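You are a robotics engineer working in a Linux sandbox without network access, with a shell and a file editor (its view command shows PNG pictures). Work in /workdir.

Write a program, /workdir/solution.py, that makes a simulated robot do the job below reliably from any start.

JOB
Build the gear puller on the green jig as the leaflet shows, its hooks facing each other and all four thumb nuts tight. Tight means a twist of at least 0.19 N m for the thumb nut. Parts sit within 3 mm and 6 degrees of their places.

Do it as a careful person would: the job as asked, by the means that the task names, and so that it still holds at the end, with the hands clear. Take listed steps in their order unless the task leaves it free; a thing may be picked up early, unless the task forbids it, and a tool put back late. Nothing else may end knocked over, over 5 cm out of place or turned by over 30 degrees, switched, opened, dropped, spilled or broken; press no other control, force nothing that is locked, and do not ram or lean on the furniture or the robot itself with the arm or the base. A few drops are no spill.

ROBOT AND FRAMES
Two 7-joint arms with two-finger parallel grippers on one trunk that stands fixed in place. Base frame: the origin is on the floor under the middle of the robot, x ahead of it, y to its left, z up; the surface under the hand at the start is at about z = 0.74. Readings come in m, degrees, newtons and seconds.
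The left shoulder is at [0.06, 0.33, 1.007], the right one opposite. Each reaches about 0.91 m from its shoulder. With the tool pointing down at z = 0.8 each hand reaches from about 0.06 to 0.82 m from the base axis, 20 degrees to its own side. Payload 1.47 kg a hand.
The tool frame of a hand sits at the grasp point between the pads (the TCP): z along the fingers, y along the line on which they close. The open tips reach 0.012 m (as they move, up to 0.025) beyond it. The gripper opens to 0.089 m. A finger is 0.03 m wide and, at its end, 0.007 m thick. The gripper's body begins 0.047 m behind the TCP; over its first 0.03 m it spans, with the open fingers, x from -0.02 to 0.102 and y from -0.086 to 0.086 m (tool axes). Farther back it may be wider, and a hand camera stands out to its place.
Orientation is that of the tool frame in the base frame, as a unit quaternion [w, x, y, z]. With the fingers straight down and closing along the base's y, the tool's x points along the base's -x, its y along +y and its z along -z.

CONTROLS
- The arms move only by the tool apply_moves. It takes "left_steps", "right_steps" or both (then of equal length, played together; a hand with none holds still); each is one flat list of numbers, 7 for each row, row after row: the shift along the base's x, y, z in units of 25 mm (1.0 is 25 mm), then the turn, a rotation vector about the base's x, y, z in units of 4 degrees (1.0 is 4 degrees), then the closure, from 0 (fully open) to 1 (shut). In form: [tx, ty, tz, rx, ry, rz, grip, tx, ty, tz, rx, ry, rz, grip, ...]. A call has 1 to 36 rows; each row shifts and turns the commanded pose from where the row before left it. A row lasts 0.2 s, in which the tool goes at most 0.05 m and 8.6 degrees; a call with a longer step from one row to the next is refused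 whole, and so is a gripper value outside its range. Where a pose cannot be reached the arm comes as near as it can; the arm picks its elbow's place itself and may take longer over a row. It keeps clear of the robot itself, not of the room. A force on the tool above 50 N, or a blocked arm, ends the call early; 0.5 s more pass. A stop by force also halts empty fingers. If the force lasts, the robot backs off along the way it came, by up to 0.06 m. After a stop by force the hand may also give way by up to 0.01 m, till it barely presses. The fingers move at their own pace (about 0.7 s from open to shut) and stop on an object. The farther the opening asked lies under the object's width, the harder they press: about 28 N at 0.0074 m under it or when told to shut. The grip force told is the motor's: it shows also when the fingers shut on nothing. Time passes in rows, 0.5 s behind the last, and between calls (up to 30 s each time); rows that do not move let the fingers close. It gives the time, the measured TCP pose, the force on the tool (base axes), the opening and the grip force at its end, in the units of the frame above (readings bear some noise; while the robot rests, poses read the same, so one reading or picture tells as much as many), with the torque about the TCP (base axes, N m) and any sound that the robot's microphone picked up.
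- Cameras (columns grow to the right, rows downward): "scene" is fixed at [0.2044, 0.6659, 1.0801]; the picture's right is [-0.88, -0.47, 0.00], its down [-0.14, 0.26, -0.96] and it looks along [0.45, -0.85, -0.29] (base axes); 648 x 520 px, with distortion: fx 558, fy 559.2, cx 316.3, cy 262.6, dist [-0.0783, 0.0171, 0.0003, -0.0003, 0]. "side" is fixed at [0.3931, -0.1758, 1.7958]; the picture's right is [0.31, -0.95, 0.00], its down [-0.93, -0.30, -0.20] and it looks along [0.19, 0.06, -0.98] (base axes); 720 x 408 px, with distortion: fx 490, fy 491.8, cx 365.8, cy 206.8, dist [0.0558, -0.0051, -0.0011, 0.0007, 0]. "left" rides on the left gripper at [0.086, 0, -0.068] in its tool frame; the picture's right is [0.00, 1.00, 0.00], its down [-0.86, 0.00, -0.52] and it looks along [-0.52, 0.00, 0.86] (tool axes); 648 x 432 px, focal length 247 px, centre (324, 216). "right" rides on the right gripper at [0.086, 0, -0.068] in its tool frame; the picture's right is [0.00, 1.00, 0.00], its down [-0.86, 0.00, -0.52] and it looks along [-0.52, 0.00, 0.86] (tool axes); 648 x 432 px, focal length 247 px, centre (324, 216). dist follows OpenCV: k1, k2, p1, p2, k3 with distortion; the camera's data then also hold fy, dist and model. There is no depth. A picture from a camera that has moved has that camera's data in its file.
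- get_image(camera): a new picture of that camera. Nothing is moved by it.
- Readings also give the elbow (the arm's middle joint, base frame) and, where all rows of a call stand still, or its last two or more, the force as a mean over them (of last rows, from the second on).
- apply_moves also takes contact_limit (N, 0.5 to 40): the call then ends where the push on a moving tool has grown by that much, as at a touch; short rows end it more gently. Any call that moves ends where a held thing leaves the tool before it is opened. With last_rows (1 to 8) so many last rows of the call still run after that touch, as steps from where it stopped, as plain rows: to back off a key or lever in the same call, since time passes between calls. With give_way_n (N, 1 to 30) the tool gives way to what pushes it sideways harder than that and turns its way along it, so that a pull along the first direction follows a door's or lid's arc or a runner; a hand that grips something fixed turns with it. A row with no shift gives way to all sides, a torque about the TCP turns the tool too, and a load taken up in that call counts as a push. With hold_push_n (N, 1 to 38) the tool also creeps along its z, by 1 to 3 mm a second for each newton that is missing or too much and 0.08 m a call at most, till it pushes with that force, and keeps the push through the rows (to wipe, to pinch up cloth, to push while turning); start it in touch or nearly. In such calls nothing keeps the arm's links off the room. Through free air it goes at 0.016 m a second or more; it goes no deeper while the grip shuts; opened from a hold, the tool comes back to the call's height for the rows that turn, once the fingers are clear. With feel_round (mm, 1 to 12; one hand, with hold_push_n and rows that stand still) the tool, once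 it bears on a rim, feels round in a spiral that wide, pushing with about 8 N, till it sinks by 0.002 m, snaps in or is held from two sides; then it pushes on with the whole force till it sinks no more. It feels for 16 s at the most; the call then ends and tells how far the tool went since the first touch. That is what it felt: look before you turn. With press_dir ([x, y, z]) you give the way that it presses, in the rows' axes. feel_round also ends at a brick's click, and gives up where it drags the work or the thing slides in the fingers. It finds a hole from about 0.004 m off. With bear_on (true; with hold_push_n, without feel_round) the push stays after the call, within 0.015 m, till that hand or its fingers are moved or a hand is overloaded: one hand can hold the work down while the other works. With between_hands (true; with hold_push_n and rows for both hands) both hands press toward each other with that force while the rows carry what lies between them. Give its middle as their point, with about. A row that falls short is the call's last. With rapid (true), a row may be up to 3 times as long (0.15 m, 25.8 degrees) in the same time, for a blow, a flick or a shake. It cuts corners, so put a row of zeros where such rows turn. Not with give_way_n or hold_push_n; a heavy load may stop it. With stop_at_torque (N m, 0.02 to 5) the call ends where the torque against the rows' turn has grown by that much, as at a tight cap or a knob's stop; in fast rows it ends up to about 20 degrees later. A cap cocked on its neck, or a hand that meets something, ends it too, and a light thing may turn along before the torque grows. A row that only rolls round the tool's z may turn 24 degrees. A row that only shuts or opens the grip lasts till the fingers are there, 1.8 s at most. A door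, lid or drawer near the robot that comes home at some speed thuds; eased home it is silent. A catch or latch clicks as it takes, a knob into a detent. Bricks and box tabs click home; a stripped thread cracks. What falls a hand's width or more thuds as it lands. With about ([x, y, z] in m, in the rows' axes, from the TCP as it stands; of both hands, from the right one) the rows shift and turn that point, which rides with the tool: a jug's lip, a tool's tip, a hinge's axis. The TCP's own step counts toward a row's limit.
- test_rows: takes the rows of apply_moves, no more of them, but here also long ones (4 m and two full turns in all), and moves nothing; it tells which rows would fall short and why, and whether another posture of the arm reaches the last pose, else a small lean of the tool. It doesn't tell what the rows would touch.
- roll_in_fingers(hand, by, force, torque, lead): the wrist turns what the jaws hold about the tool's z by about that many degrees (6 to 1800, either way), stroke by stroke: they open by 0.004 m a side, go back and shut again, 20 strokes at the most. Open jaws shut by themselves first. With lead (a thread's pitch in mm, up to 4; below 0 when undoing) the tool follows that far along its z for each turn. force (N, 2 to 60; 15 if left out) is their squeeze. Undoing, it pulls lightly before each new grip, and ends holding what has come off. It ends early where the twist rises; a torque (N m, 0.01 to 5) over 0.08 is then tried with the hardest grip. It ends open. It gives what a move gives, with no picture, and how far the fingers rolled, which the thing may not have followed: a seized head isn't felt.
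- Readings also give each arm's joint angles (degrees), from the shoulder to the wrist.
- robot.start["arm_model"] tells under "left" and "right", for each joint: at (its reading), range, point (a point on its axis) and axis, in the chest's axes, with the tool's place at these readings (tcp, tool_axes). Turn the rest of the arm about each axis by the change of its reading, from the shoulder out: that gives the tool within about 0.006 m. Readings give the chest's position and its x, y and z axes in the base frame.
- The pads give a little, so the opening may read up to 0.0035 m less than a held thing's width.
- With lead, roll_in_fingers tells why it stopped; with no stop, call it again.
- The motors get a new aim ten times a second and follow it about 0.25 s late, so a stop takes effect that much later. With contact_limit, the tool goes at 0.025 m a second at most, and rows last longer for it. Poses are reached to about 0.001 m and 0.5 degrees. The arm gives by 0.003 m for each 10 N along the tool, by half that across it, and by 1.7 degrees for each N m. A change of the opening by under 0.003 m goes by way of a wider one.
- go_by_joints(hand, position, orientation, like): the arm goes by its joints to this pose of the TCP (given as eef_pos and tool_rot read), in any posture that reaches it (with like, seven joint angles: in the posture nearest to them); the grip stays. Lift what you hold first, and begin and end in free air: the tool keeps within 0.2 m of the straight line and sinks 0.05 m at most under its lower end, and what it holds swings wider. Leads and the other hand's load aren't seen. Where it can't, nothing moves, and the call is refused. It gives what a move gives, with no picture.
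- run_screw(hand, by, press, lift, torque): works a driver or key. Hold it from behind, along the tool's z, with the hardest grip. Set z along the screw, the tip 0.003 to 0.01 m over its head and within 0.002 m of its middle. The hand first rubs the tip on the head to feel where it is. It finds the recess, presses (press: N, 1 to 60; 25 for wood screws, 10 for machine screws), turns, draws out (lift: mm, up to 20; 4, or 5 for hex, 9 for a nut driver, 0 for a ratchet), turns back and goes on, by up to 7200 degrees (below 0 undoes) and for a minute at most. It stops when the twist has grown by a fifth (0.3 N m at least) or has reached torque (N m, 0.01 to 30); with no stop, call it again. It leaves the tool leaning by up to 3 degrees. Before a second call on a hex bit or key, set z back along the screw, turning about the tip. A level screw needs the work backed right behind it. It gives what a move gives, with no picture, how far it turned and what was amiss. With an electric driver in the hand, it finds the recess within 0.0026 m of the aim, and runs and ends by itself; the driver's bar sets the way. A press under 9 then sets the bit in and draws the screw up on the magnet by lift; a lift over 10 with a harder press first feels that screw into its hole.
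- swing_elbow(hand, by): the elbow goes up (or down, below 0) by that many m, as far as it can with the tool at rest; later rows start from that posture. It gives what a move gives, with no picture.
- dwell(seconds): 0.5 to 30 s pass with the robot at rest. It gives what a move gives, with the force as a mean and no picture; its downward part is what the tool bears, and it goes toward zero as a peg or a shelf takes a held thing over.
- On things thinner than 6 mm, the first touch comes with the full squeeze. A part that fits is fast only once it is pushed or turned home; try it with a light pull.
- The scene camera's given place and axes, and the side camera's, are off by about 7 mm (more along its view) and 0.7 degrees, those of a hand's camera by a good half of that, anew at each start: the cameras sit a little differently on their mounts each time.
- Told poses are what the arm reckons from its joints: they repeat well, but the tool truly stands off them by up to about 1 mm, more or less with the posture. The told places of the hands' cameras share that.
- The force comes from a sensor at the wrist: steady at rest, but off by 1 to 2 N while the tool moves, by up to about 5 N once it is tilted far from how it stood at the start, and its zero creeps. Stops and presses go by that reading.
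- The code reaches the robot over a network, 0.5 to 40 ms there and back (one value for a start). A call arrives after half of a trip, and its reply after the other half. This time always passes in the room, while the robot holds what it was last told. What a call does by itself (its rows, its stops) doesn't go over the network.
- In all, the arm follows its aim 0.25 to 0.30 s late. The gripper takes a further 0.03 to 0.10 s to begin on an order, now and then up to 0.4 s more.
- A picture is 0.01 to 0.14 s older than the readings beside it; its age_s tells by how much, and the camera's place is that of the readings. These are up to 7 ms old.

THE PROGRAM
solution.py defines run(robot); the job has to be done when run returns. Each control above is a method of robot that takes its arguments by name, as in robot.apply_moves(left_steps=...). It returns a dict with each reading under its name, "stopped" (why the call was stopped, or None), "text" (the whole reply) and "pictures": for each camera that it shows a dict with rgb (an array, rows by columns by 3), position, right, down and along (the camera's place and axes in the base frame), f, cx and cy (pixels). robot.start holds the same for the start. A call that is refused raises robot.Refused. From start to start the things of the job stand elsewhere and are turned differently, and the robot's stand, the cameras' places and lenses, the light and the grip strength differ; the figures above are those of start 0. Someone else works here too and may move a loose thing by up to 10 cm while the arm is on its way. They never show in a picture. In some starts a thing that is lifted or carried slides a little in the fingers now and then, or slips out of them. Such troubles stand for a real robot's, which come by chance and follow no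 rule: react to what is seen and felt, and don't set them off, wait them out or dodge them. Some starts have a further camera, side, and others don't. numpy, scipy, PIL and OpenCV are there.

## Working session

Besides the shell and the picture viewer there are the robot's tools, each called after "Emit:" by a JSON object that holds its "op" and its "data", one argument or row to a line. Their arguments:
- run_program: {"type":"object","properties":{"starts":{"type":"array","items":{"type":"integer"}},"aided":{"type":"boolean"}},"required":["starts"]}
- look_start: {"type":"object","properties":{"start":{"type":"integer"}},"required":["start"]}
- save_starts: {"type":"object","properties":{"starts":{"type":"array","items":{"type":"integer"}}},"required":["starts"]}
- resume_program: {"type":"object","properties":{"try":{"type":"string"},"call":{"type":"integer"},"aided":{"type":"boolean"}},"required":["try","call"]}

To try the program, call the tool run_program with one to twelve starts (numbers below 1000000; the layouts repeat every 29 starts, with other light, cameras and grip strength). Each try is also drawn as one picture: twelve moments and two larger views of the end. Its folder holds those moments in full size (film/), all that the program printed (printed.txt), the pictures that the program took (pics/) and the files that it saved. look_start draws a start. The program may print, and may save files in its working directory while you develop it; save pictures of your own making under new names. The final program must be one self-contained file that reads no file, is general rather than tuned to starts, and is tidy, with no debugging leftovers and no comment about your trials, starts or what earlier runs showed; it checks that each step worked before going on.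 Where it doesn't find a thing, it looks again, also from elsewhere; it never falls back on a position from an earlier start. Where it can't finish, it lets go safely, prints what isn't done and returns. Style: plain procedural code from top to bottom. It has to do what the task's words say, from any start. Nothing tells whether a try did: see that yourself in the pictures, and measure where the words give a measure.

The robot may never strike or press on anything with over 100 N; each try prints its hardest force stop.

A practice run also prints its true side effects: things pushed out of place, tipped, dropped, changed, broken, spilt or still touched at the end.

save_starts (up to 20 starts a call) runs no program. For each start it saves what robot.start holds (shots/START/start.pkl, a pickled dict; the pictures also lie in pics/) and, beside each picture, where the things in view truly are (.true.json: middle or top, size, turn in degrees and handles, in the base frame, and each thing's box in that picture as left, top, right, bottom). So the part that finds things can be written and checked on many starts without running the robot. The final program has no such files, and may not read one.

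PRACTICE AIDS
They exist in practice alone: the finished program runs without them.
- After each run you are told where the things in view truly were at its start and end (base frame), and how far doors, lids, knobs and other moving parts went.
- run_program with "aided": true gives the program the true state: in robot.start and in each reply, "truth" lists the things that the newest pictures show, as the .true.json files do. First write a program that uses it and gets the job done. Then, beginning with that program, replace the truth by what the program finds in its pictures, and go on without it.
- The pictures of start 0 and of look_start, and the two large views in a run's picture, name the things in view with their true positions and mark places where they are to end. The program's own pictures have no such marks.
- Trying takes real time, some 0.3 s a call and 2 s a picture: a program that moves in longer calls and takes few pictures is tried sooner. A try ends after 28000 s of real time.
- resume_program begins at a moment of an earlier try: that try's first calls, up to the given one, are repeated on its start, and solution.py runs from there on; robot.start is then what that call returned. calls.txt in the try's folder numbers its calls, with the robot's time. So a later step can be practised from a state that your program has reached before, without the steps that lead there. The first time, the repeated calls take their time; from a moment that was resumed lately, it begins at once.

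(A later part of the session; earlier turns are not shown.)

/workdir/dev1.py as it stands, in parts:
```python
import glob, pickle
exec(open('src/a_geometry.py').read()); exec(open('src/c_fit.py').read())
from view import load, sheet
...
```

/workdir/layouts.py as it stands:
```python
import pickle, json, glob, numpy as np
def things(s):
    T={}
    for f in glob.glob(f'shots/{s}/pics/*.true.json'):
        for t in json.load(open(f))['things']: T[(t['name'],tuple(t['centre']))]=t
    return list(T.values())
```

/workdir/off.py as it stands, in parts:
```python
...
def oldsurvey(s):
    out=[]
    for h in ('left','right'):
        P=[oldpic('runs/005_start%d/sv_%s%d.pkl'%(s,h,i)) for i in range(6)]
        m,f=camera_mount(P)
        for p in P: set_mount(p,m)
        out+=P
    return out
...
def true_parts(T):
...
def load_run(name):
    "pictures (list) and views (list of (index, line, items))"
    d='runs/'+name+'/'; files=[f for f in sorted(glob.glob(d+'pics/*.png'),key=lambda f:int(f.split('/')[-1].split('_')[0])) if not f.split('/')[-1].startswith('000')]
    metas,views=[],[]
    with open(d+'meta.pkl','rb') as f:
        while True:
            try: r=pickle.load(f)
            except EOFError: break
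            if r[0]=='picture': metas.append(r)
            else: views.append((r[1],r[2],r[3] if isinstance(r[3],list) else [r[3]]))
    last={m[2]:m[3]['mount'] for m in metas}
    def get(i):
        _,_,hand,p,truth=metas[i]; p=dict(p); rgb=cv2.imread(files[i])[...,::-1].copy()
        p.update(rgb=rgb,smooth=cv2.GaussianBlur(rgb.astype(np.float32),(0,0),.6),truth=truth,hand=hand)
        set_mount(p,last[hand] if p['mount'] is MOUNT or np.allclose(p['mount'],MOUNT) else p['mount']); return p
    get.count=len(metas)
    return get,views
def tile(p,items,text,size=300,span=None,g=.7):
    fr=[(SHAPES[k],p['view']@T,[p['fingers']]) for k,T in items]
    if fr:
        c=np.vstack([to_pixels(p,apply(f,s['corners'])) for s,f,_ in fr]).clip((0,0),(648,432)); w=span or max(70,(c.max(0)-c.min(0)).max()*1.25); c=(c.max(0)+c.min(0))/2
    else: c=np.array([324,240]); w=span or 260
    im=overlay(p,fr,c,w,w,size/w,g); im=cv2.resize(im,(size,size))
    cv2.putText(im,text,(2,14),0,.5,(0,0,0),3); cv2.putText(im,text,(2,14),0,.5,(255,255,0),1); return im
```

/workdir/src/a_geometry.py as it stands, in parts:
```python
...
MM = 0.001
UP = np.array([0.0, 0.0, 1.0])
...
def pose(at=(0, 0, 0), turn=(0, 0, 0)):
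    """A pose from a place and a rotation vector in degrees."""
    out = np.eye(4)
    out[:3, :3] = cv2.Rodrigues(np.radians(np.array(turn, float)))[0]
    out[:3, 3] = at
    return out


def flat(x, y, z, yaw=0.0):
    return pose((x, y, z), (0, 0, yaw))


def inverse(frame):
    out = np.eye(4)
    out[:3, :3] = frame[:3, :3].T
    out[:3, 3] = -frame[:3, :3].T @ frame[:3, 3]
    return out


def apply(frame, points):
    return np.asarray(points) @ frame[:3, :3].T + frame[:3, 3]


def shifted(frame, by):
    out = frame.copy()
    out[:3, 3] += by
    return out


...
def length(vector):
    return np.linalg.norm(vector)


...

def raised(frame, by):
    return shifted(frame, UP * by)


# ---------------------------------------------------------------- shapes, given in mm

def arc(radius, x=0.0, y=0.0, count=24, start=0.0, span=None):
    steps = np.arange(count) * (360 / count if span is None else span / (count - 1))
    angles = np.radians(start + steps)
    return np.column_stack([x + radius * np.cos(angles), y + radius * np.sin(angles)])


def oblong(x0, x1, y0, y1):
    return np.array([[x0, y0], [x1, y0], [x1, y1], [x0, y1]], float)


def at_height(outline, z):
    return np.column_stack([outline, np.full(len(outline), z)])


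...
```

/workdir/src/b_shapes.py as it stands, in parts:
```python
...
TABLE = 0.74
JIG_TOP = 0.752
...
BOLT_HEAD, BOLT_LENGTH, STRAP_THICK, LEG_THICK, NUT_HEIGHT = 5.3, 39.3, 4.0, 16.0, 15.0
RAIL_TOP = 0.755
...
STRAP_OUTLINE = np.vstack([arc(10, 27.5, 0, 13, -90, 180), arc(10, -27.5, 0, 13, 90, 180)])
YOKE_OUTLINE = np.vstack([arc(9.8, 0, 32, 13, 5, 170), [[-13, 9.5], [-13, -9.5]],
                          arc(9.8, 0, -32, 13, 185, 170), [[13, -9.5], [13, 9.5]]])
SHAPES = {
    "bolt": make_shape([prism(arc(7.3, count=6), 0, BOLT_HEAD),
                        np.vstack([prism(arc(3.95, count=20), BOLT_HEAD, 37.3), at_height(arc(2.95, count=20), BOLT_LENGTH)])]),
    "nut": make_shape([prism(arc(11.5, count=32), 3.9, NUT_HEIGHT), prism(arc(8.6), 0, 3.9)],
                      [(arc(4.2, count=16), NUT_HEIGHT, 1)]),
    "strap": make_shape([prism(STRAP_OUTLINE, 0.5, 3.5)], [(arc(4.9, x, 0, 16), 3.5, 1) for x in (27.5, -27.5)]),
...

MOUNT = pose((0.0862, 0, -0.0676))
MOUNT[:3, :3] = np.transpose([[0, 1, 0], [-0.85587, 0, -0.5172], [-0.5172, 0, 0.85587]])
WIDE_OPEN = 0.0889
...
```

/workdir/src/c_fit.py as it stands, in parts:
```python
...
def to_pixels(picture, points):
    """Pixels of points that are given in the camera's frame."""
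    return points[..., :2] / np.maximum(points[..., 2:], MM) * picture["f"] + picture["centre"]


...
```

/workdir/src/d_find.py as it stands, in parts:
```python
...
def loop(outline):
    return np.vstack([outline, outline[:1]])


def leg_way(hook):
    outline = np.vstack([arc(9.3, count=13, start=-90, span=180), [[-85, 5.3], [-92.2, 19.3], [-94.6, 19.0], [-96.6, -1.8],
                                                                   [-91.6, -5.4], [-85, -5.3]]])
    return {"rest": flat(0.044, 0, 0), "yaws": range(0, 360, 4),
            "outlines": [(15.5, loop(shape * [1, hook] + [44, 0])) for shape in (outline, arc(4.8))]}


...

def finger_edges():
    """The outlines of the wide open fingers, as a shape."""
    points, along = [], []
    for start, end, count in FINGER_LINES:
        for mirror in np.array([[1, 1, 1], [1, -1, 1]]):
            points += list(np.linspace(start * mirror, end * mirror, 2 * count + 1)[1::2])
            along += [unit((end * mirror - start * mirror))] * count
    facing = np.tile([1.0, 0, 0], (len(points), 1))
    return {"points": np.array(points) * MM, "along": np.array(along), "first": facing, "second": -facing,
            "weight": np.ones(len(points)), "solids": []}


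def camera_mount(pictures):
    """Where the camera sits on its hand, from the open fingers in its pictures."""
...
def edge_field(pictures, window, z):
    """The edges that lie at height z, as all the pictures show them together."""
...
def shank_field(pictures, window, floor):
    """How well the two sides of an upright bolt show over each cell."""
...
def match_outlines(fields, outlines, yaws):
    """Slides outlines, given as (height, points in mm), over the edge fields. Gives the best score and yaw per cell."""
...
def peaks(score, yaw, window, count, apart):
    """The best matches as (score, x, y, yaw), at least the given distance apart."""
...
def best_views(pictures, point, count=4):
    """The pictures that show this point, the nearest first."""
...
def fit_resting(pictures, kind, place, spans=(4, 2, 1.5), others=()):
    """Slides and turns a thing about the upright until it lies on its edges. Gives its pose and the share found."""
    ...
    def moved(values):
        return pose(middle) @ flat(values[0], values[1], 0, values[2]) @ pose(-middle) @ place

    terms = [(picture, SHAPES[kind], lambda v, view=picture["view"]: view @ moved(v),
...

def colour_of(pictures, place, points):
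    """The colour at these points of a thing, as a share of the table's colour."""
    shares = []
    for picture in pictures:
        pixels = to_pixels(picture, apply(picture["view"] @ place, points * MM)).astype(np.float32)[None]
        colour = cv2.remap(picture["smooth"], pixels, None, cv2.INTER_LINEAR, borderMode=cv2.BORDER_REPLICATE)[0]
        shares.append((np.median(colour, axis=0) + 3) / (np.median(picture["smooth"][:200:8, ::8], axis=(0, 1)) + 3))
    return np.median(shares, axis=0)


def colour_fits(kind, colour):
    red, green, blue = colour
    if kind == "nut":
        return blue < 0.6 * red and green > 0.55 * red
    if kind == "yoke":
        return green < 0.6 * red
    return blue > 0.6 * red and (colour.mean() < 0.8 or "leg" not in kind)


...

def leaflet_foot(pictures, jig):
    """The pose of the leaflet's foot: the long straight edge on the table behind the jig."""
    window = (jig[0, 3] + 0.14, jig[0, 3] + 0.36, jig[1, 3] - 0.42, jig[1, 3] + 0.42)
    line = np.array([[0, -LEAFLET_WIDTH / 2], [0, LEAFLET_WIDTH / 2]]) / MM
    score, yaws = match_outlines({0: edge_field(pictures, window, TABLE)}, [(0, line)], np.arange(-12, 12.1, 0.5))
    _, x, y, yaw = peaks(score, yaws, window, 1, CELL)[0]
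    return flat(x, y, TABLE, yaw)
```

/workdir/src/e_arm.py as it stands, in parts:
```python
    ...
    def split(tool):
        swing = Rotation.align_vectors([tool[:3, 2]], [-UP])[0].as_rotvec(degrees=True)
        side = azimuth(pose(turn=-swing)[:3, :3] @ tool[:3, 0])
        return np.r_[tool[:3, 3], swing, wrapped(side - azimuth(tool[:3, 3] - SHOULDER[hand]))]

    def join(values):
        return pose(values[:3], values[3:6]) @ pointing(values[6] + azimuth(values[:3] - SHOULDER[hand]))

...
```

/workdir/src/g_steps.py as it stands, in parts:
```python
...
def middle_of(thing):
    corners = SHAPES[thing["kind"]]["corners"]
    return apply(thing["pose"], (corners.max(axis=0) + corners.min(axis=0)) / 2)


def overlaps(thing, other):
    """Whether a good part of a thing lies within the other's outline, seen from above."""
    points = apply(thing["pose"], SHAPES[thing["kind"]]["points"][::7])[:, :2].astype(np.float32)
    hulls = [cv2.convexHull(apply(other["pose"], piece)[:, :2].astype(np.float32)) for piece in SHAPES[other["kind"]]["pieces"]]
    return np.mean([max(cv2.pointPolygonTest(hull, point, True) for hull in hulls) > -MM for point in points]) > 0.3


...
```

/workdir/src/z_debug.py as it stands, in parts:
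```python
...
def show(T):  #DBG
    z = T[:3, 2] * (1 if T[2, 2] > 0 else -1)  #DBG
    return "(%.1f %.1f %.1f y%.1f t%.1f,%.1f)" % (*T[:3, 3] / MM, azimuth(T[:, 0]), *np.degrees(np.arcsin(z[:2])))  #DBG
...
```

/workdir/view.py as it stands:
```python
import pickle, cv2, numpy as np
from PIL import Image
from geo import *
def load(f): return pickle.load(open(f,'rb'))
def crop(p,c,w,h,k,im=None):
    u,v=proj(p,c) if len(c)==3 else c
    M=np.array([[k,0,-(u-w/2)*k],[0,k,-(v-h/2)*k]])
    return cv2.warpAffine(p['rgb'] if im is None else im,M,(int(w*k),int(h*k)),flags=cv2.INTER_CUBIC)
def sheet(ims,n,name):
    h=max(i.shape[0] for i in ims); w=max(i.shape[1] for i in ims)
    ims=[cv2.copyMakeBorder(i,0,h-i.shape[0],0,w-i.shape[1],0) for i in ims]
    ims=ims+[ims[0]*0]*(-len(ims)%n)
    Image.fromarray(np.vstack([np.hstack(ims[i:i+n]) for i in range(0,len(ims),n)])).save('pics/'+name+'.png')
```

```bash
cd /workdir; cut -c1-230 runs/008_start12/log.txt | sed 's/   \. l rows//' | grep -v 'op 30\.\|op 29\.'
```

```text
 443.8 #-1  1  (639.5 15.8 812.4 y138.2 t0.0,0.1) F [1.2 -0.10 0.30] M [0.00 -0.07 -0.01] op 24.0 15.3  
 447.5 #-1  14 {'stop_at_torque': 0.08} (639.8 16.2 811.5 y162.2 t0.1,-0.0) F [0.90 1.5 2.1] M [0.14 -0.05 -0.01] op 24.0 15.1  
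 447.5 #-1    truth [('bolt', -34.0, 0.767), (' nut', 25.0, 0.79)]
 453.4 #-1  1  (639.8 15.7 810.9 y138.3 t-0.1,-0.2) F [1.1 2.1 0.10] M [0.07 -0.08 0.01] op 24.0 16.4  
 457.4 #-1  14 {'stop_at_torque': 0.08} (639.9 15.9 809.9 y162.1 t0.1,-0.1) F [1.1 2.4 2.1] M [0.14 -0.04 0.01] op 24.0 16.5  
 457.4 #-1    truth [('bolt', -37.0, 0.767), (' nut', 49.0, 0.789)]
 462.6 #-1  1  (639.8 15.5 809.8 y138.4 t0.1,0.1) F [0.40 0.50 0.60] M [-0.02 -0.05 0.00] op 24.0 16.1  
 466.3 #-1  14 {'stop_at_torque': 0.08} (639.8 16.4 808.5 y162.2 t0.2,-0.1) F [0.80 2.6 2.4] M [0.14 -0.08 0.01] op 24.0 15.9  
 466.3 #-1    truth [('bolt', -39.0, 0.767), (' nut', 74.0, 0.788)]
 471.8 #-1  1  (639.9 15.9 808.1 y138.6 t0.1,-0.1) F [0.80 1.5 0.10] M [0.02 -0.03 -0.01] op 24.0 16.4  
 475.1 #-1  14 {'stop_at_torque': 0.08} (639.7 16.2 807.3 y162.3 t0.3,-0.2) F [0.60 3.1 1.8] M [0.21 -0.04 0.01] op 24.0 16.4  
 475.1 #-1    truth [('bolt', -39.0, 0.767), (' nut', 98.0, 0.787)]
 480.3 #-1  1  (640.2 15.4 806.9 y138.3 t0.1,-0.0) F [-0.20 0.80 1.9] M [-0.01 0.01 0.00] op 24.0 16.5  
 484.0 #-1  14 {'stop_at_torque': 0.08} (640.2 15.9 806.0 y162.1 t-0.0,-0.2) F [0.80 3.1 1.9] M [0.10 -0.02 0.01] op 23.5 16  
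 484.0 #-1    truth [('bolt', -39.0, 0.767), (' nut', 124.0, 0.785)]
 489.4 #-1  1  (640.1 15.4 805.3 y138.5 t-0.1,-0.2) F [0.70 1.7 0.10] M [0.06 -0.07 0.01] op 24.0 15.9  
 493.1 #-1  14 {'stop_at_torque': 0.08} (639.9 16.0 804.5 y162.3 t0.1,-0.2) F [0.30 3.0 2.5] M [0.14 -0.02 0.01] op 24.0 15.7  
 493.1 #-1    truth [('bolt', -39.0, 0.767), (' nut', 149.0, 0.784)]
 498.3 #-1  1  (639.7 16.0 803.8 y138.4 t0.2,-0.2) F [0.90 1.4 -0.10] M [0.03 -0.04 0.00] op 24.0 16.5  
 500.5 #-1  14 {'stop_at_torque': 0.08} (640.2 16.4 803.2 y-22.6 t-0.3,-0.3) F [0.80 2.8 0.20] M [-0.05 0.00 -0.10] op 23.5 16.1 stopped in row 9 (left hand): the torque grew by the amount asked; the commanded pose is n
 500.5 #-1    truth [('bolt', -38.0, 0.767), (' nut', -16.0, 0.784)]
 500.5 #0    truth [('bolt', -38.0, 0.767), (' nut', -16.0, 0.784)]
 503.1 #0  1  (640.0 16.4 803.3 y-2.2 t-0.1,-0.5) F [-0.70 1.1 0.30] M [0.01 -0.04 -0.04] op 24.0 27.5  
 503.1 #0 LIMIT 0.12
 504.0 #0  20 {'stop_at_torque': 0.12} (640.3 16.5 803.3 y-4.5 t-0.0,-0.3) F [-0.50 0.90 0.30] M [-0.03 -0.04 -0.10] op 24.0 28.4 stopped in row 3 (left hand): the torque grew by the amount asked; the commanded pose is 
 504.0 #0 stopped in row 3 (left hand): the torque grew by the amount asked; the commanded pose is now the measured one
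 504.0 #0    truth [('bolt', -38.0, 0.767), (' nut', -17.0, 0.784)]
 504.0 #1    truth [(' nut', -17.0, 0.784)]
 506.6 #1  1  (640.1 16.4 803.2 y15.4 t0.2,-0.3) F [-0.60 0.40 -0.10] M [0.00 -0.01 0.00] op 24.0 28  
 506.6 #1 LIMIT 0.18
 507.9 #1  20 {'stop_at_torque': 0.18} (640.0 16.4 803.2 y10.0 t0.0,-0.3) F [-0.30 0.60 0.00] M [-0.01 -0.03 -0.09] op 24.0 27.6 stopped in row 3 (left hand): the torque grew by the amount asked; the commanded pose is n
 507.9 #1 stopped in row 3 (left hand): the torque grew by the amount asked; the commanded pose is now the measured one
 507.9 #1    truth [(' nut', -22.0, 0.784)]
 507.9 #2    truth [(' nut', -22.0, 0.784)]
 510.5 #2  1  (640.0 16.2 803.4 y30.3 t0.2,-0.2) F [0.00 0.30 -0.20] M [-0.04 -0.01 0.00] op 23.5 27.5  
 510.5 #2 LIMIT 0.22
 511.6 #2  20 {'stop_at_torque': 0.22} (640.1 16.3 803.4 y25.0 t0.0,-0.2) F [-0.50 0.70 0.00] M [-0.06 -0.05 -0.08] op 23.5 28.1 stopped in row 3 (left hand): the torque grew by the amount asked; the commanded pose is n
 511.6 #2 stopped in row 3 (left hand): the torque grew by the amount asked; the commanded pose is now the measured one
 511.6 #2    truth [(' nut', -26.0, 0.784)]
 511.6 #3    truth [('bolt', -38.0, 0.767), (' nut', -26.0, 0.784)]
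 514.5 #3  1  (640.0 16.1 803.6 y45.4 t0.3,-0.0) F [0.40 -0.50 -0.10] M [-0.02 -0.05 0.00] op 23.5 28.6  
 514.5 #3 LIMIT 0.25
 517.9 #3  20 {'stop_at_torque': 0.25} (639.9 16.3 803.6 y20.3 t-0.2,-0.2) F [-0.30 0.20 -0.20] M [-0.01 -0.06 -0.06] op 24.0 28.2 stopped in row 9 (left hand): the torque grew by the amount asked; the commanded pose is
 517.9 #3 stopped in row 9 (left hand): the torque grew by the amount asked; the commanded pose is now the measured one
 517.9 #3    truth [('bolt', -39.0, 0.767), (' nut', -29.0, 0.784)]
 517.9 #4    truth [(' nut', -29.0, 0.784)]
 520.5 #4  1  (639.6 16.2 803.5 y40.2 t-0.1,-0.0) F [-0.50 -0.40 -0.10] M [0.00 -0.06 0.00] op 24.0 27.8  
 520.5 #4 LIMIT 0.28
 524.3 #4  20 {'stop_at_torque': 0.28} (639.8 16.5 803.5 y17.2 t-0.2,0.1) F [-0.20 0.50 0.00] M [-0.03 -0.02 -0.06] op 24.0 28 stopped in row 9 (left hand): the torque grew by the amount asked; the commanded pose is now
 524.3 #4 stopped in row 9 (left hand): the torque grew by the amount asked; the commanded pose is now the measured one
 524.3 #4    truth [(' nut', -31.0, 0.784)]
 524.3 #5    truth [('bolt', -40.0, 0.767), (' nut', -31.0, 0.784)]
 527.1 #5  1  (639.9 16.4 803.5 y37.7 t-0.1,0.1) F [0.00 -0.40 0.10] M [-0.04 -0.02 -0.02] op 24.0 28.2  
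 527.1 #5 LIMIT 0.31
 534.0 #5  20 {'stop_at_torque': 0.31} (640.8 16.7 803.6 y-22.0 t-0.4,0.2) F [0.90 -0.10 0.00] M [-0.05 -0.02 0.14] op 24.0 28.1  
 534.0 #5 None
 534.0 #5    truth [('bolt', -40.0, 0.767), (' nut', -33.0, 0.784)]
 534.0 #6    truth [(' nut', -33.0, 0.784)]
 537.2 #6  1  (639.4 16.7 803.5 y-2.3 t-0.3,0.1) F [-0.20 0.90 0.30] M [0.01 -0.02 0.01] op 24.0 28.3  
 537.2 #6 LIMIT 0.35
 545.3 #6  20 {'stop_at_torque': 0.35} (640.4 16.8 803.6 y-62.3 t-0.1,0.2) F [-0.20 0.30 -0.10] M [-0.05 -0.03 0.17] op 24.0 27.9  
 545.3 #6 None
 545.3 #6    truth [(' nut', -35.0, 0.784)]
 545.3 #7    truth [(' nut', -36.0, 0.784)]
 547.9 #7  1  (640.3 16.7 803.4 y-42.2 t-0.2,0.3) F [0.50 0.90 0.20] M [0.01 -0.05 0.05] op 23.5 28.1  
 547.9 #7 LIMIT 0.45
 553.6 #7  20 {'stop_at_torque': 0.45} (640.3 16.4 803.5 y-102.0 t-0.1,0.3) F [0.60 -0.40 -0.20] M [0.01 -0.01 0.19] op 24.0 28.2  
 553.6 #7 None
 553.6 #7    truth [(' nut', -37.0, 0.784)]
 553.6 #8    truth [(' nut', -37.0, 0.784)]
 557.1 #8  1  (640.0 16.5 803.2 y17.5 t-0.2,0.1) F [0.60 0.00 0.00] M [-0.04 -0.02 -0.01] op 23.5 27.8  
 563.4 #8  15 {'stop_at_torque': 0.45} (640.4 16.6 802.1 y-102.2 t0.3,0.4) F [0.80 -0.20 -0.10] M [-0.02 -0.07 0.12] op 24.0 27.9  
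 565.1 #9    truth [(' nut', -38.0, 0.784)]
 567.7 #9  1  (640.5 16.4 803.3 y17.4 t-0.2,-0.1) F [-0.50 0.70 -0.20] M [-0.02 0.00 0.04] op 23.5 27.5  
 570.0 #9  5 {'stop_at_torque': 0.45} (640.2 15.9 802.4 y-102.1 t0.0,0.0) F [1.6 0.30 0.10] M [-0.01 -0.05 0.13] op 24.0 27.9  
 571.1 #10    truth [(' nut', -39.0, 0.784)]
 578.4 #10    . l roll (640.4 16.4 803.2 y167.7 t0.3,0.2) F [-0.20 0.10 0.00] M [-0.01 -0.04 -0.01] op 36.7 0  {'fingers rolled': 90.0, 'strokes': 2}
 578.4 #11    truth [(' nut', -40.0, 0.784)]
```

```bash
cd /workdir
cp -r src src_v1 && python3 - <<'E'
import re
def sub(f, a, b, n=1):
    s=open(f).read(); assert a in s, (f,a); open(f,'w').write(s.replace(a,b) if n==0 else s.replace(a,b,n))

# ---- geometry
sub('src/a_geometry.py','''def raised(frame, by):
    return shifted(frame, UP * by)
''','''def raised(frame, by):
    return shifted(frame, UP * by)


def swung(frame, point, angle):
    """A pose turned about the upright through a point."""
    return pose(point, UP * angle) @ pose(-point) @ frame
''')
s=open('src/a_geometry.py').read().rstrip('\n')
s+='''


def placed_shape(shape, frame):
    """The same shape, given in a frame in which it has this pose."""
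    return {"weight": shape["weight"], "solids": [solid @ inverse(frame) for solid in shape["solids"]],
            "pieces": [apply(frame, piece) for piece in shape["pieces"]],
            **{key: apply(frame, shape[key]) for key in ("points", "corners")},
            **{key: shape[key] @ frame[:3, :3].T for key in ("along", "first", "second")}}
'''
open('src/a_geometry.py','w').write(s)

# ---- shapes
sub('src/b_shapes.py','''
MOUNT = pose(''','''
# Ways in which a part may lie after a fall: the part's pose over the middle of its spot on the floor.
FALLEN = {"lying bolt": pose((-0.020, 0, 0.0069), (0, 94.5, 0)) @ flat(0, 0, 0, 30),
          "lying nut": pose((-0.0095, 0, 0.0116), (0, 90, 0)),
          "upturned nut": pose((0, 0, NUT_HEIGHT * MM), (0, 180, 0))}
SHAPES.update({kind: placed_shape(SHAPES[kind.split()[-1]], frame) for kind, frame in FALLEN.items()})

MOUNT = pose(''')
sub('src/b_shapes.py','[(arc(4.2, count=16), NUT_HEIGHT, 1)]),','[(arc(4.2, count=16), NUT_HEIGHT, 1), (arc(4.2, count=16), 0, -1)]),')

# ---- find
s=open('src/d_find.py').read()
a=s.index('def leg_way(hook)'); b=s.index('def finger_edges')
s=s[:a]+'''def leg_looks(hook):
    outline = np.vstack([arc(9.3, count=13, start=-90, span=180), [[-85, 5.3], [-92.2, 19.3], [-94.6, 19.0], [-96.6, -1.8],
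                                                                   [-91.6, -5.4], [-85, -5.3]]])
    return {"origin": 0.044, "yaws": range(0, 360, 4), "skin": at_height(oblong(-70, -20, -2, 2), 16),
            "outlines": [(15.5, loop(shape * [1, hook] + [44, 0])) for shape in (outline, arc(4.8))]}


def spindle_outline(steps):
    """The outline of a round thing on its side, from (x, radius) along it."""
    return loop(np.vstack([steps, np.array(steps[::-1]) * [1, -1]]))


# How each kind of thing looks from above: its outlines at their heights, its possible turns, points that bear its colour.
LOOKS = {
    "bolt": {"yaws": [0], "also": (0, 20, 40), "skin": at_height(arc(1.5, count=6), 38),
             "outlines": [(4, loop(arc(7))), (39, loop(arc(3.4)))]},
    "lying bolt": {"yaws": range(0, 360, 8), "skin": at_height(oblong(-10, 12, -2, 2), 8),
                   "outlines": [(5, spindle_outline([(-20, 7), (-14.7, 7), (-14.6, 4), (19, 4)]))]},
    "nut": {"yaws": [0], "skin": at_height(arc(8, count=12), 15),
            "outlines": [(15, loop(arc(radius))) for radius in (11.5, 4.2, 4.2)]},
    "upturned nut": {"yaws": [0], "skin": at_height(arc(6.5, count=12), 15),
                     "outlines": [(11, loop(arc(11.5))), (15, loop(arc(4.2))), (15, loop(arc(4.2)))]},
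    "lying nut": {"yaws": range(0, 360, 10), "skin": at_height(oblong(-3, 3, -4, 4), 22),
                  "outlines": [(12, spindle_outline([(-9.5, 8.6), (-5.6, 8.6), (-5.5, 11.5), (5.5, 11.5)]))]},
    "strap": {"yaws": range(0, 180, 5), "skin": at_height(oblong(-15, 15, -4, 4), 4),
              "outlines": [(3, loop(outline)) for outline in (STRAP_OUTLINE, arc(4.7, 27.5), arc(4.7, -27.5))]},
    "yoke": {"yaws": range(0, 180, 4), "also": (0, 180), "skin": at_height(oblong(-6, 6, -18, 18), 16),
             "outlines": [(15.5, loop(outline)) for outline in (YOKE_OUTLINE, arc(4.8, 0, 32), arc(4.8, 0, -32))]
             + [(8, np.array([[x * 15, y], [x * 55, y]])) for x in (1, -1) for y in (5.2, -5.2)]},
    "left leg": leg_looks(-1),
    "right leg": leg_looks(1),
    "jig": {"yaws": range(-42, 43, 3), "skin": at_height(arc(78, count=12), 0), "outlines": [(0, loop(oblong(-86, 86, -84, 84)))]},
}


def family(kind):
    return kind.split()[-1]


'''+s[b:]
a=s.index('def colour_fits'); b=s.index('def leaflet_foot')
s=s[:a]+'''def colour_fits(pictures, kind, place):
    """Whether a thing is brass, red, green or steel, as its kind should be."""
    red, green, blue = colour_of(pictures, place, LOOKS[kind]["skin"])
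    steel = blue > 0.6 * red
    return {"nut": not steel and green > 0.55 * red, "yoke": green < 0.6 * red, "jig": green > red,
            "leg": steel and red + green + blue < 2.4}.get(family(kind), steel)


def search(pictures, window, kind, floor, count):
    """Looks for a kind of thing on a floor. Gives what may be one, with a score."""
    looks = LOOKS[kind]
    fields = {z: edge_field(pictures, window, floor + z * MM) for z in {z for z, _ in looks["outlines"]}}
    score, yaw = match_outlines(fields, looks["outlines"], looks["yaws"])
    if kind == "bolt":
        score = np.sqrt(np.maximum(score, 0) * np.maximum(shank_field(pictures, window, floor), 0)) * 1.7
    out = []
    for match, x, y, angle in peaks(score, yaw, window, count, 15 * MM):
        views = best_views(pictures, (x, y, floor + 0.01))
        if views and match > 0.15:
            starts = [flat(x, y, floor, angle + more) @ flat(looks.get("origin", 0), 0, 0) for more in looks.get("also", [0])]
            place, _ = max((fit_resting(views, kind, start) for start in starts), key=lambda item: item[1])
            found = np.mean([fit_resting([view], kind, place, (3, 1.5))[1] for view in views])
            if colour_fits(views, kind, place):
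                out.append({"kind": kind, "pose": place, "score": np.cbrt(match * found ** 2)})
    return out


'''+s[b:]
s=s.replace('''        return pose(middle) @ flat(values[0], values[1], 0, values[2]) @ pose(-middle) @ place
''','''        return shifted(swung(place, middle, values[2]), (values[0], values[1], 0))
''')
open('src/d_find.py','w').write(s)
E
cat > t1.py <<'E'
exec(open('off.py').read())
sets=[('006_start%d'%s,s) for s in (1,12,22)]+[(None,s) for s in (0,3,9,13,14,16,25)]
for name,s in sets:
    if name: get,_=load_run(name); P=[get(i) for i in range(12)]
    else: P=oldsurvey(s)
    T=true_parts(things(s)); t=time.time()
    J=search(P,(0.3,0.9,-.45,.45),'jig',JIG_TOP,2); y=J[0]['pose'][1,3]
    line='%2d jig '%s+' '.join('%.2f'%j['score'] for j in J)
    for kind in ('yoke','left leg','right leg','nut','strap','bolt','lying bolt','lying nut','upturned nut'):
        C=search(P,(0.25,0.95,max(y-.55,-.58),y+.45),kind,RAIL_TOP if kind=='strap' else TABLE,5 if 'leg' in kind or kind=='yoke' else 12)
        good,bad,on=[],[],[]
        for c in C:
            if any(k==kind and length((p-c['pose'])[:2,3])<.005 for k,p in T): good.append(c['score'])
            elif any(overlaps(c,{'kind':k,'pose':p}) for k,p in T) : on.append(c['score'])
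            elif not overlaps(c,J[0]): bad.append(c['score'])
        line+=' | %s %d %.2f/%.2f/%.2f'%(kind[0]+family(kind)[0],len(good),min(good or [0]),max(bad or [0]),max(on or [0]))
    print(line,'%.0fs'%(time.time()-t),flush=True)
E
python3 t1.py
```

```text
 1 jig 0.66 0.26 | yy 1 0.72/0.00/0.00 | ll 1 0.63/0.25/0.48 | rl 1 0.58/0.30/0.51 | nn 4 0.62/0.36/0.00 | ss 4 0.59/0.00/0.39 | bb 4 0.55/0.19/0.27 | lb 0 0.00/0.56/0.41 | ln 0 0.00/0.00/0.22 | un 0 0.00/0.36/0.50 12s
12 jig 0.65 0.32 | yy 1 0.71/0.00/0.00 | ll 1 0.63/0.00/0.57 | rl 1 0.65/0.00/0.54 | nn 4 0.58/0.36/0.00 | ss 4 0.56/0.33/0.38 | bb 4 0.60/0.19/0.00 | lb 0 0.00/0.55/0.00 | ln 0 0.00/0.39/0.24 | un 0 0.00/0.37/0.50 12s
22 jig 0.54 0.30 | yy 1 0.34/0.00/0.00 | ll 1 0.65/0.00/0.57 | rl 1 0.70/0.00/0.53 | nn 2 0.40/0.00/0.00 | ss 2 0.34/0.26/0.33 | bb 4 0.36/0.26/0.31 | lb 0 0.00/0.44/0.00 | ln 0 0.00/0.00/0.00 | un 0 0.00/0.00/0.49 12s
 0 jig 0.70 0.28 | yy 1 0.70/0.00/0.24 | ll 1 0.68/0.00/0.63 | rl 1 0.75/0.00/0.58 | nn 4 0.69/0.33/0.00 | ss 4 0.50/0.00/0.44 | bb 4 0.58/0.32/0.25 | lb 0 0.00/0.38/0.42 | ln 0 0.00/0.29/0.00 | un 0 0.00/0.34/0.49 9s
 3 jig 0.70 0.36 | yy 1 0.78/0.00/0.00 | ll 1 0.72/0.00/0.62 | rl 1 0.73/0.00/0.60 | nn 4 0.71/0.33/0.00 | ss 4 0.62/0.00/0.36 | bb 3 0.68/0.30/0.38 | lb 0 0.00/0.55/0.50 | ln 0 0.00/0.00/0.00 | un 0 0.00/0.35/0.58 10s
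 9 jig 0.69 0.27 | yy 1 0.71/0.00/0.00 | ll 1 0.67/0.00/0.47 | rl 1 0.57/0.00/0.57 | nn 4 0.73/0.00/0.00 | ss 4 0.51/0.00/0.46 | bb 4 0.54/0.46/0.34 | lb 0 0.00/0.46/0.39 | ln 0 0.00/0.00/0.24 | un 0 0.00/0.33/0.47 10s
13 jig 0.64 0.26 | yy 1 0.70/0.23/0.00 | ll 1 0.70/0.00/0.53 | rl 1 0.67/0.00/0.54 | nn 4 0.76/0.00/0.00 | ss 4 0.55/0.29/0.42 | bb 4 0.44/0.30/0.00 | lb 0 0.00/0.41/0.39 | ln 0 0.00/0.00/0.34 | un 0 0.00/0.38/0.55 10s
14 jig 0.69 0.33 | yy 1 0.73/0.00/0.00 | ll 1 0.71/0.00/0.56 | rl 1 0.69/0.00/0.56 | nn 4 0.74/0.42/0.00 | ss 4 0.62/0.33/0.39 | bb 4 0.62/0.26/0.37 | lb 0 0.00/0.47/0.00 | ln 0 0.00/0.00/0.29 | un 0 0.00/0.42/0.50 11s
16 jig 0.70 0.32 | yy 1 0.75/0.24/0.00 | ll 1 0.64/0.00/0.63 | rl 1 0.73/0.00/0.53 | nn 4 0.69/0.46/0.00 | ss 4 0.58/0.00/0.39 | bb 4 0.60/0.38/0.29 | lb 0 0.00/0.42/0.41 | ln 0 0.00/0.33/0.00 | un 0 0.00/0.39/0.54 11s
25 jig 0.74 0.36 | yy 1 0.71/0.26/0.00 | ll 1 0.72/0.00/0.63 | rl 1 0.71/0.00/0.60 | nn 4 0.75/0.00/0.00 | ss 4 0.62/0.00/0.43 | bb 4 0.62/0.33/0.00 | lb 0 0.00/0.50/0.41 | ln 0 0.00/0.00/0.00 | un 0 0.00/0.00/0.53 10s
```

```bash
cd /workdir && grep -E 'found|mount|leaflet' runs/006_start22/log.txt | cut -c1-150 | head -20; python3 -c "
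exec(open('off.py').read())
for s in (22,3):
  for k,p in true_parts(things(s)): print(s,k,show(p))
get,v=load_run('006_start22'); print(get.count, len(glob.glob('runs/006_start22/pics/*.png')))
sheet([get(i)['rgb'] for i in (0,2,4,6,8,10)],3,'m')
" | grep -v '^3 [nsylr]'; ls runs/006_start22/pics | head -14 | tr '\n' ' '
```

```text
  17.9 #5 mount right 0.882 [-0.58 -4.0 2.4]
  31.9 #11 mount left 0.913 [1.6 1.5 -9.4]
  35.2 #11 jig 0.668 (575.1 -64.6 752.0 y0.0 t0.0,0.0) leaflet (826.1 -24.1 740.0 y-2.0 t0.0,0.0)
  35.2 #11 found yoke 0.69 (338.4 43.2 740.0 y-65.9 t0.0,0.0)
  35.2 #11 found left leg 0.629 (639.7 -217.3 740.0 y2.9 t0.0,0.0)
  35.2 #11 found right leg 0.63 (624.0 -438.7 740.0 y-165.4 t0.0,0.0)
  35.2 #11 found nut 0.752 (544.8 115.5 740.0 y-0.1 t0.0,0.0)
  35.2 #11 found nut 0.68 (735.8 -190.3 740.0 y-0.1 t0.0,0.0)
  35.2 #11 found nut 0.583 (457.6 -106.8 740.0 y0.3 t0.0,0.0)
  35.2 #11 found strap 0.634 (600.9 246.3 755.0 y108.9 t0.0,0.0)
  35.2 #11 found strap 0.616 (551.8 229.4 755.0 y111.9 t0.0,0.0)
  35.2 #11 found strap 0.592 (453.4 195.7 755.0 y111.0 t0.0,0.0)
  35.2 #11 found strap 0.545 (502.7 212.5 755.0 y107.0 t0.0,0.0)
  35.2 #11 found bolt 0.72 (588.2 116.3 740.0 y-4.2 t0.0,0.0)
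  35.2 #11 found bolt 0.679 (588.5 73.4 740.0 y-8.8 t0.0,0.0)
  35.2 #11 found bolt 0.665 (597.8 40.9 740.0 y-4.1 t0.0,0.0)
  35.2 #11 found bolt 0.557 (668.9 -22.8 740.0 y3.4 t0.0,0.0)
22 bolt (669.0 -23.0 740.0 y-53.0 t0.0,0.0)
22 bolt (589.0 73.0 740.0 y168.0 t0.0,0.0)
22 bolt (588.0 116.0 740.0 y-65.0 t0.0,0.0)
22 bolt (598.0 40.0 740.0 y118.0 t0.0,0.0)
22 strap (454.0 195.0 755.0 y-69.0 t0.0,0.0)
22 strap (503.0 212.0 755.0 y-73.0 t0.0,0.0)
22 strap (552.0 229.0 755.0 y-68.0 t0.0,0.0)
22 strap (601.0 246.0 755.0 y-71.0 t0.0,0.0)
22 yoke (338.0 44.0 740.0 y-66.0 t0.0,0.0)
22 left leg (639.4 -216.7 740.0 y3.0 t0.0,0.0)
22 right leg (623.4 -437.7 740.0 y-166.0 t0.0,0.0)
22 nut (457.0 -107.0 740.0 y-40.0 t0.0,0.0)
22 nut (736.0 -190.0 740.0 y-21.0 t0.0,0.0)
22 nut (545.0 115.0 740.0 y92.0 t0.0,0.0)
22 nut (493.0 -330.0 740.0 y171.0 t0.0,0.0)
3 bolt (588.0 -173.0 740.0 y165.0 t0.0,0.0)
3 bolt (698.0 -175.0 740.0 y171.0 t0.0,0.0)
3 bolt (711.0 256.0 740.0 y-51.0 t0.0,0.0)
3 bolt (887.0 228.0 740.0 y94.0 t0.0,0.0)
69 73
000_left.json 000_left.png 000_right.json 000_right.png 000_scene.json 000_scene.png 000_side.json 000_side.png 005_right.json 005_right.png 007_right.json 007_right.png 009_right.json 009_right.png 
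```

View /workdir/pics/m.png

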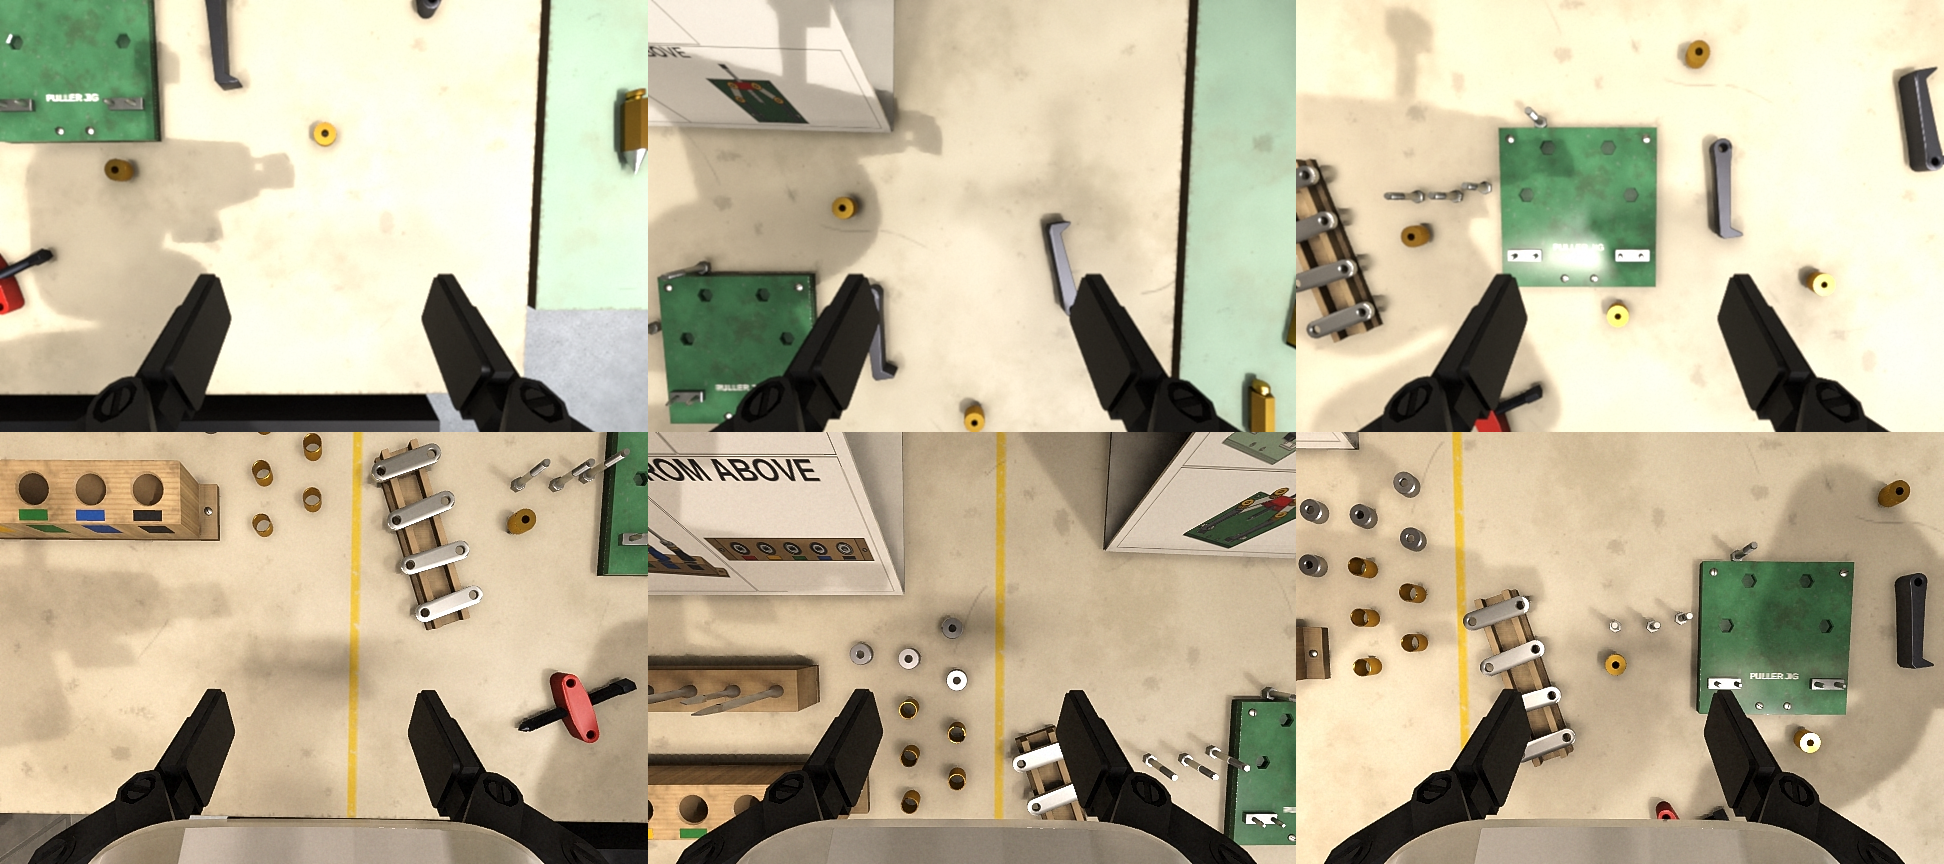

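```bash
cd /workdir && python3 - <<'E'
def sub(f, a, b):
    s=open(f).read(); assert a in s, (f,a); open(f,'w').write(s.replace(a,b,1))
sub('off.py',"""    get.count=len(metas)
""","""    get.count=len(metas)
    for h in last:
        if np.allclose(last[h],MOUNT): last[h]=camera_mount([get(i) for i in range(min(12,len(metas))) if metas[i][2]==h])[0]
""")
s=open('src/d_find.py').read()
a=s.index('def colour_of'); b=s.index('def search')
s=s[:a]+'''def colour_fits(picture, kind, place):
    """Whether a thing is brass, red, green or steel, as its kind should be. The table's colour counts as white."""
    pixels = to_pixels(picture, apply(picture["view"] @ place, LOOKS[kind]["skin"] * MM)).astype(np.float32)[None]
    colours = cv2.remap(picture["smooth"], pixels, None, cv2.INTER_LINEAR, borderMode=cv2.BORDER_REPLICATE)[0]
    red, green, blue = (np.median(colours, axis=0) + 3) / (np.median(picture["smooth"][:200:8, ::8], axis=(0, 1)) + 3)
    steel = blue > 0.6 * red
    return {"nut": not steel and green > 0.55 * red, "yoke": green < 0.6 * red, "jig": green > red,
            "leg": steel and red + green + blue < 2.4}.get(family(kind), steel)


'''+s[b:]
s=s.replace("if colour_fits(views, kind, place):","if any(colour_fits(view, kind, place) for view in views):")
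open('src/d_find.py','w').write(s)
E
cat > t1.py <<'E'
exec(open('off.py').read())
ims=[]
for name,s in [('006_start%d'%s,s) for s in (1,12,22)]+[(None,s) for s in (3,9,25)]:
    if name: get,_=load_run(name); P=[get(i) for i in range(12)]
    else: P=oldsurvey(s)
    T=true_parts(things(s))
    J=search(P,(0.3,0.9,-.45,.45),'jig',JIG_TOP,2); y=J[0]['pose'][1,3]; W=(0.25,0.95,max(y-.55,-.58),y+.45)
    C=[c for c in search(P,W,'lying bolt',TABLE,14) if not overlaps(c,J[0]) and not any(overlaps(c,{'kind':k,'pose':p}) for k,p in T)]
    for c in sorted(C,key=lambda c:-c['score'])[:3]:
        ims.append(tile(best_views(P,c['pose'][:3,3])[0],[('lying bolt',c['pose'])],'%d %.2f %d %d'%(s,c['score'],*c['pose'][:2,3]/MM),200,110))
    if s in (3,22):
      for kind in ('bolt','nut'):
        print(s,kind,[('%.2f'%c['score'],(c['pose'][:2,3]/MM).round()) for c in search(P,W,kind,TABLE,12)])
sheet(ims,9,'m')
E
python3 t1.py
```

```text
22 bolt [('0.73', array([588., 116.])), ('0.70', array([588.,  73.])), ('0.69', array([598.,  41.])), ('0.58', array([669., -23.])), ('0.32', array([364., -12.])), ('0.30', array([357.,   6.])), ('0.24', array([ 852., -134.])), ('0.25', array([ 835., -112.])), ('0.17', array([ 494., -329.])), ('0.26', array([331.,  59.]))]
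22 nut [('0.69', array([ 736., -190.])), ('0.77', array([545., 116.])), ('0.60', array([ 493., -330.])), ('0.65', array([ 458., -107.]))]
3 bolt [('0.70', array([ 588., -173.])), ('0.68', array([711., 257.])), ('0.68', array([ 698., -175.])), ('0.39', array([772.,  38.])), ('0.37', array([753., -43.])), ('0.33', array([575.,  -8.])), ('0.38', array([760., -14.])), ('0.30', array([869., -15.])), ('0.31', array([776.,  54.])), ('0.25', array([856., 115.])), ('0.26', array([ 753., -315.])), ('0.29', array([ 750., -242.]))]
3 nut [('0.78', array([ 754., -313.])), ('0.77', array([629.,  47.])), ('0.76', array([580.,  58.])), ('0.71', array([ 739., -132.])), ('0.33', array([673., 346.]))]
```

View /workdir/pics/m.png

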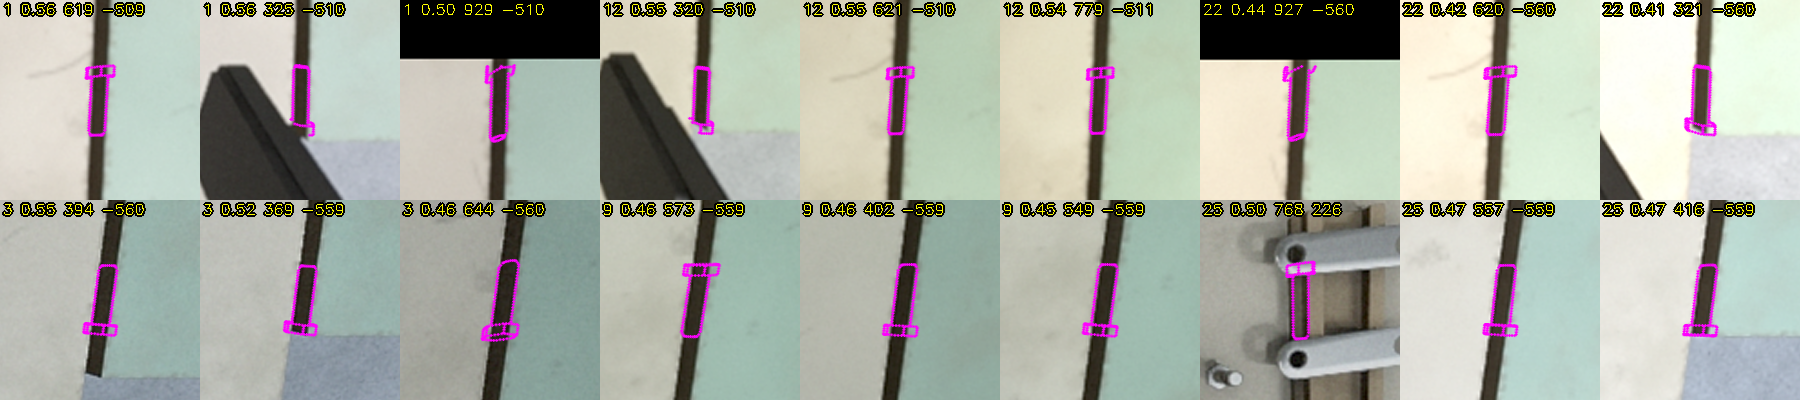

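```bash
cd /workdir && cat > t1.py <<'E'
exec(open('off.py').read())
JIGS=pickle.load(open('jigs.pkl','rb'))
rel=np.array([middle_of({'kind':k,'pose':p})[:2]-JIGS[s] for s in range(29) for k,p in true_parts(things(s))]); print(rel.min(0),rel.max(0))
P=oldsurvey(3); tr=[p for k,p in true_parts(things(3)) if k=='bolt'][3]
V=best_views(P,tr[:3,3]+UP*.01)
print([ (round(fit_resting([v],'bolt',tr)[1],2),colour_fits(v,'bolt',tr)) for v in V])
print([(round(c['score'],2),show(c['pose'])) for c in search(P,(.83,.95,.17,.29),'bolt',TABLE,2)])
sheet([tile(p,[('bolt',tr)],'',300,120) for p in V],4,'m')
E
python3 t1.py
```

```text
[-0.27 -0.37] [0.3 0.4]
[(np.float64(0.7), np.True_), (np.float64(0.73), np.True_)]
[]
```

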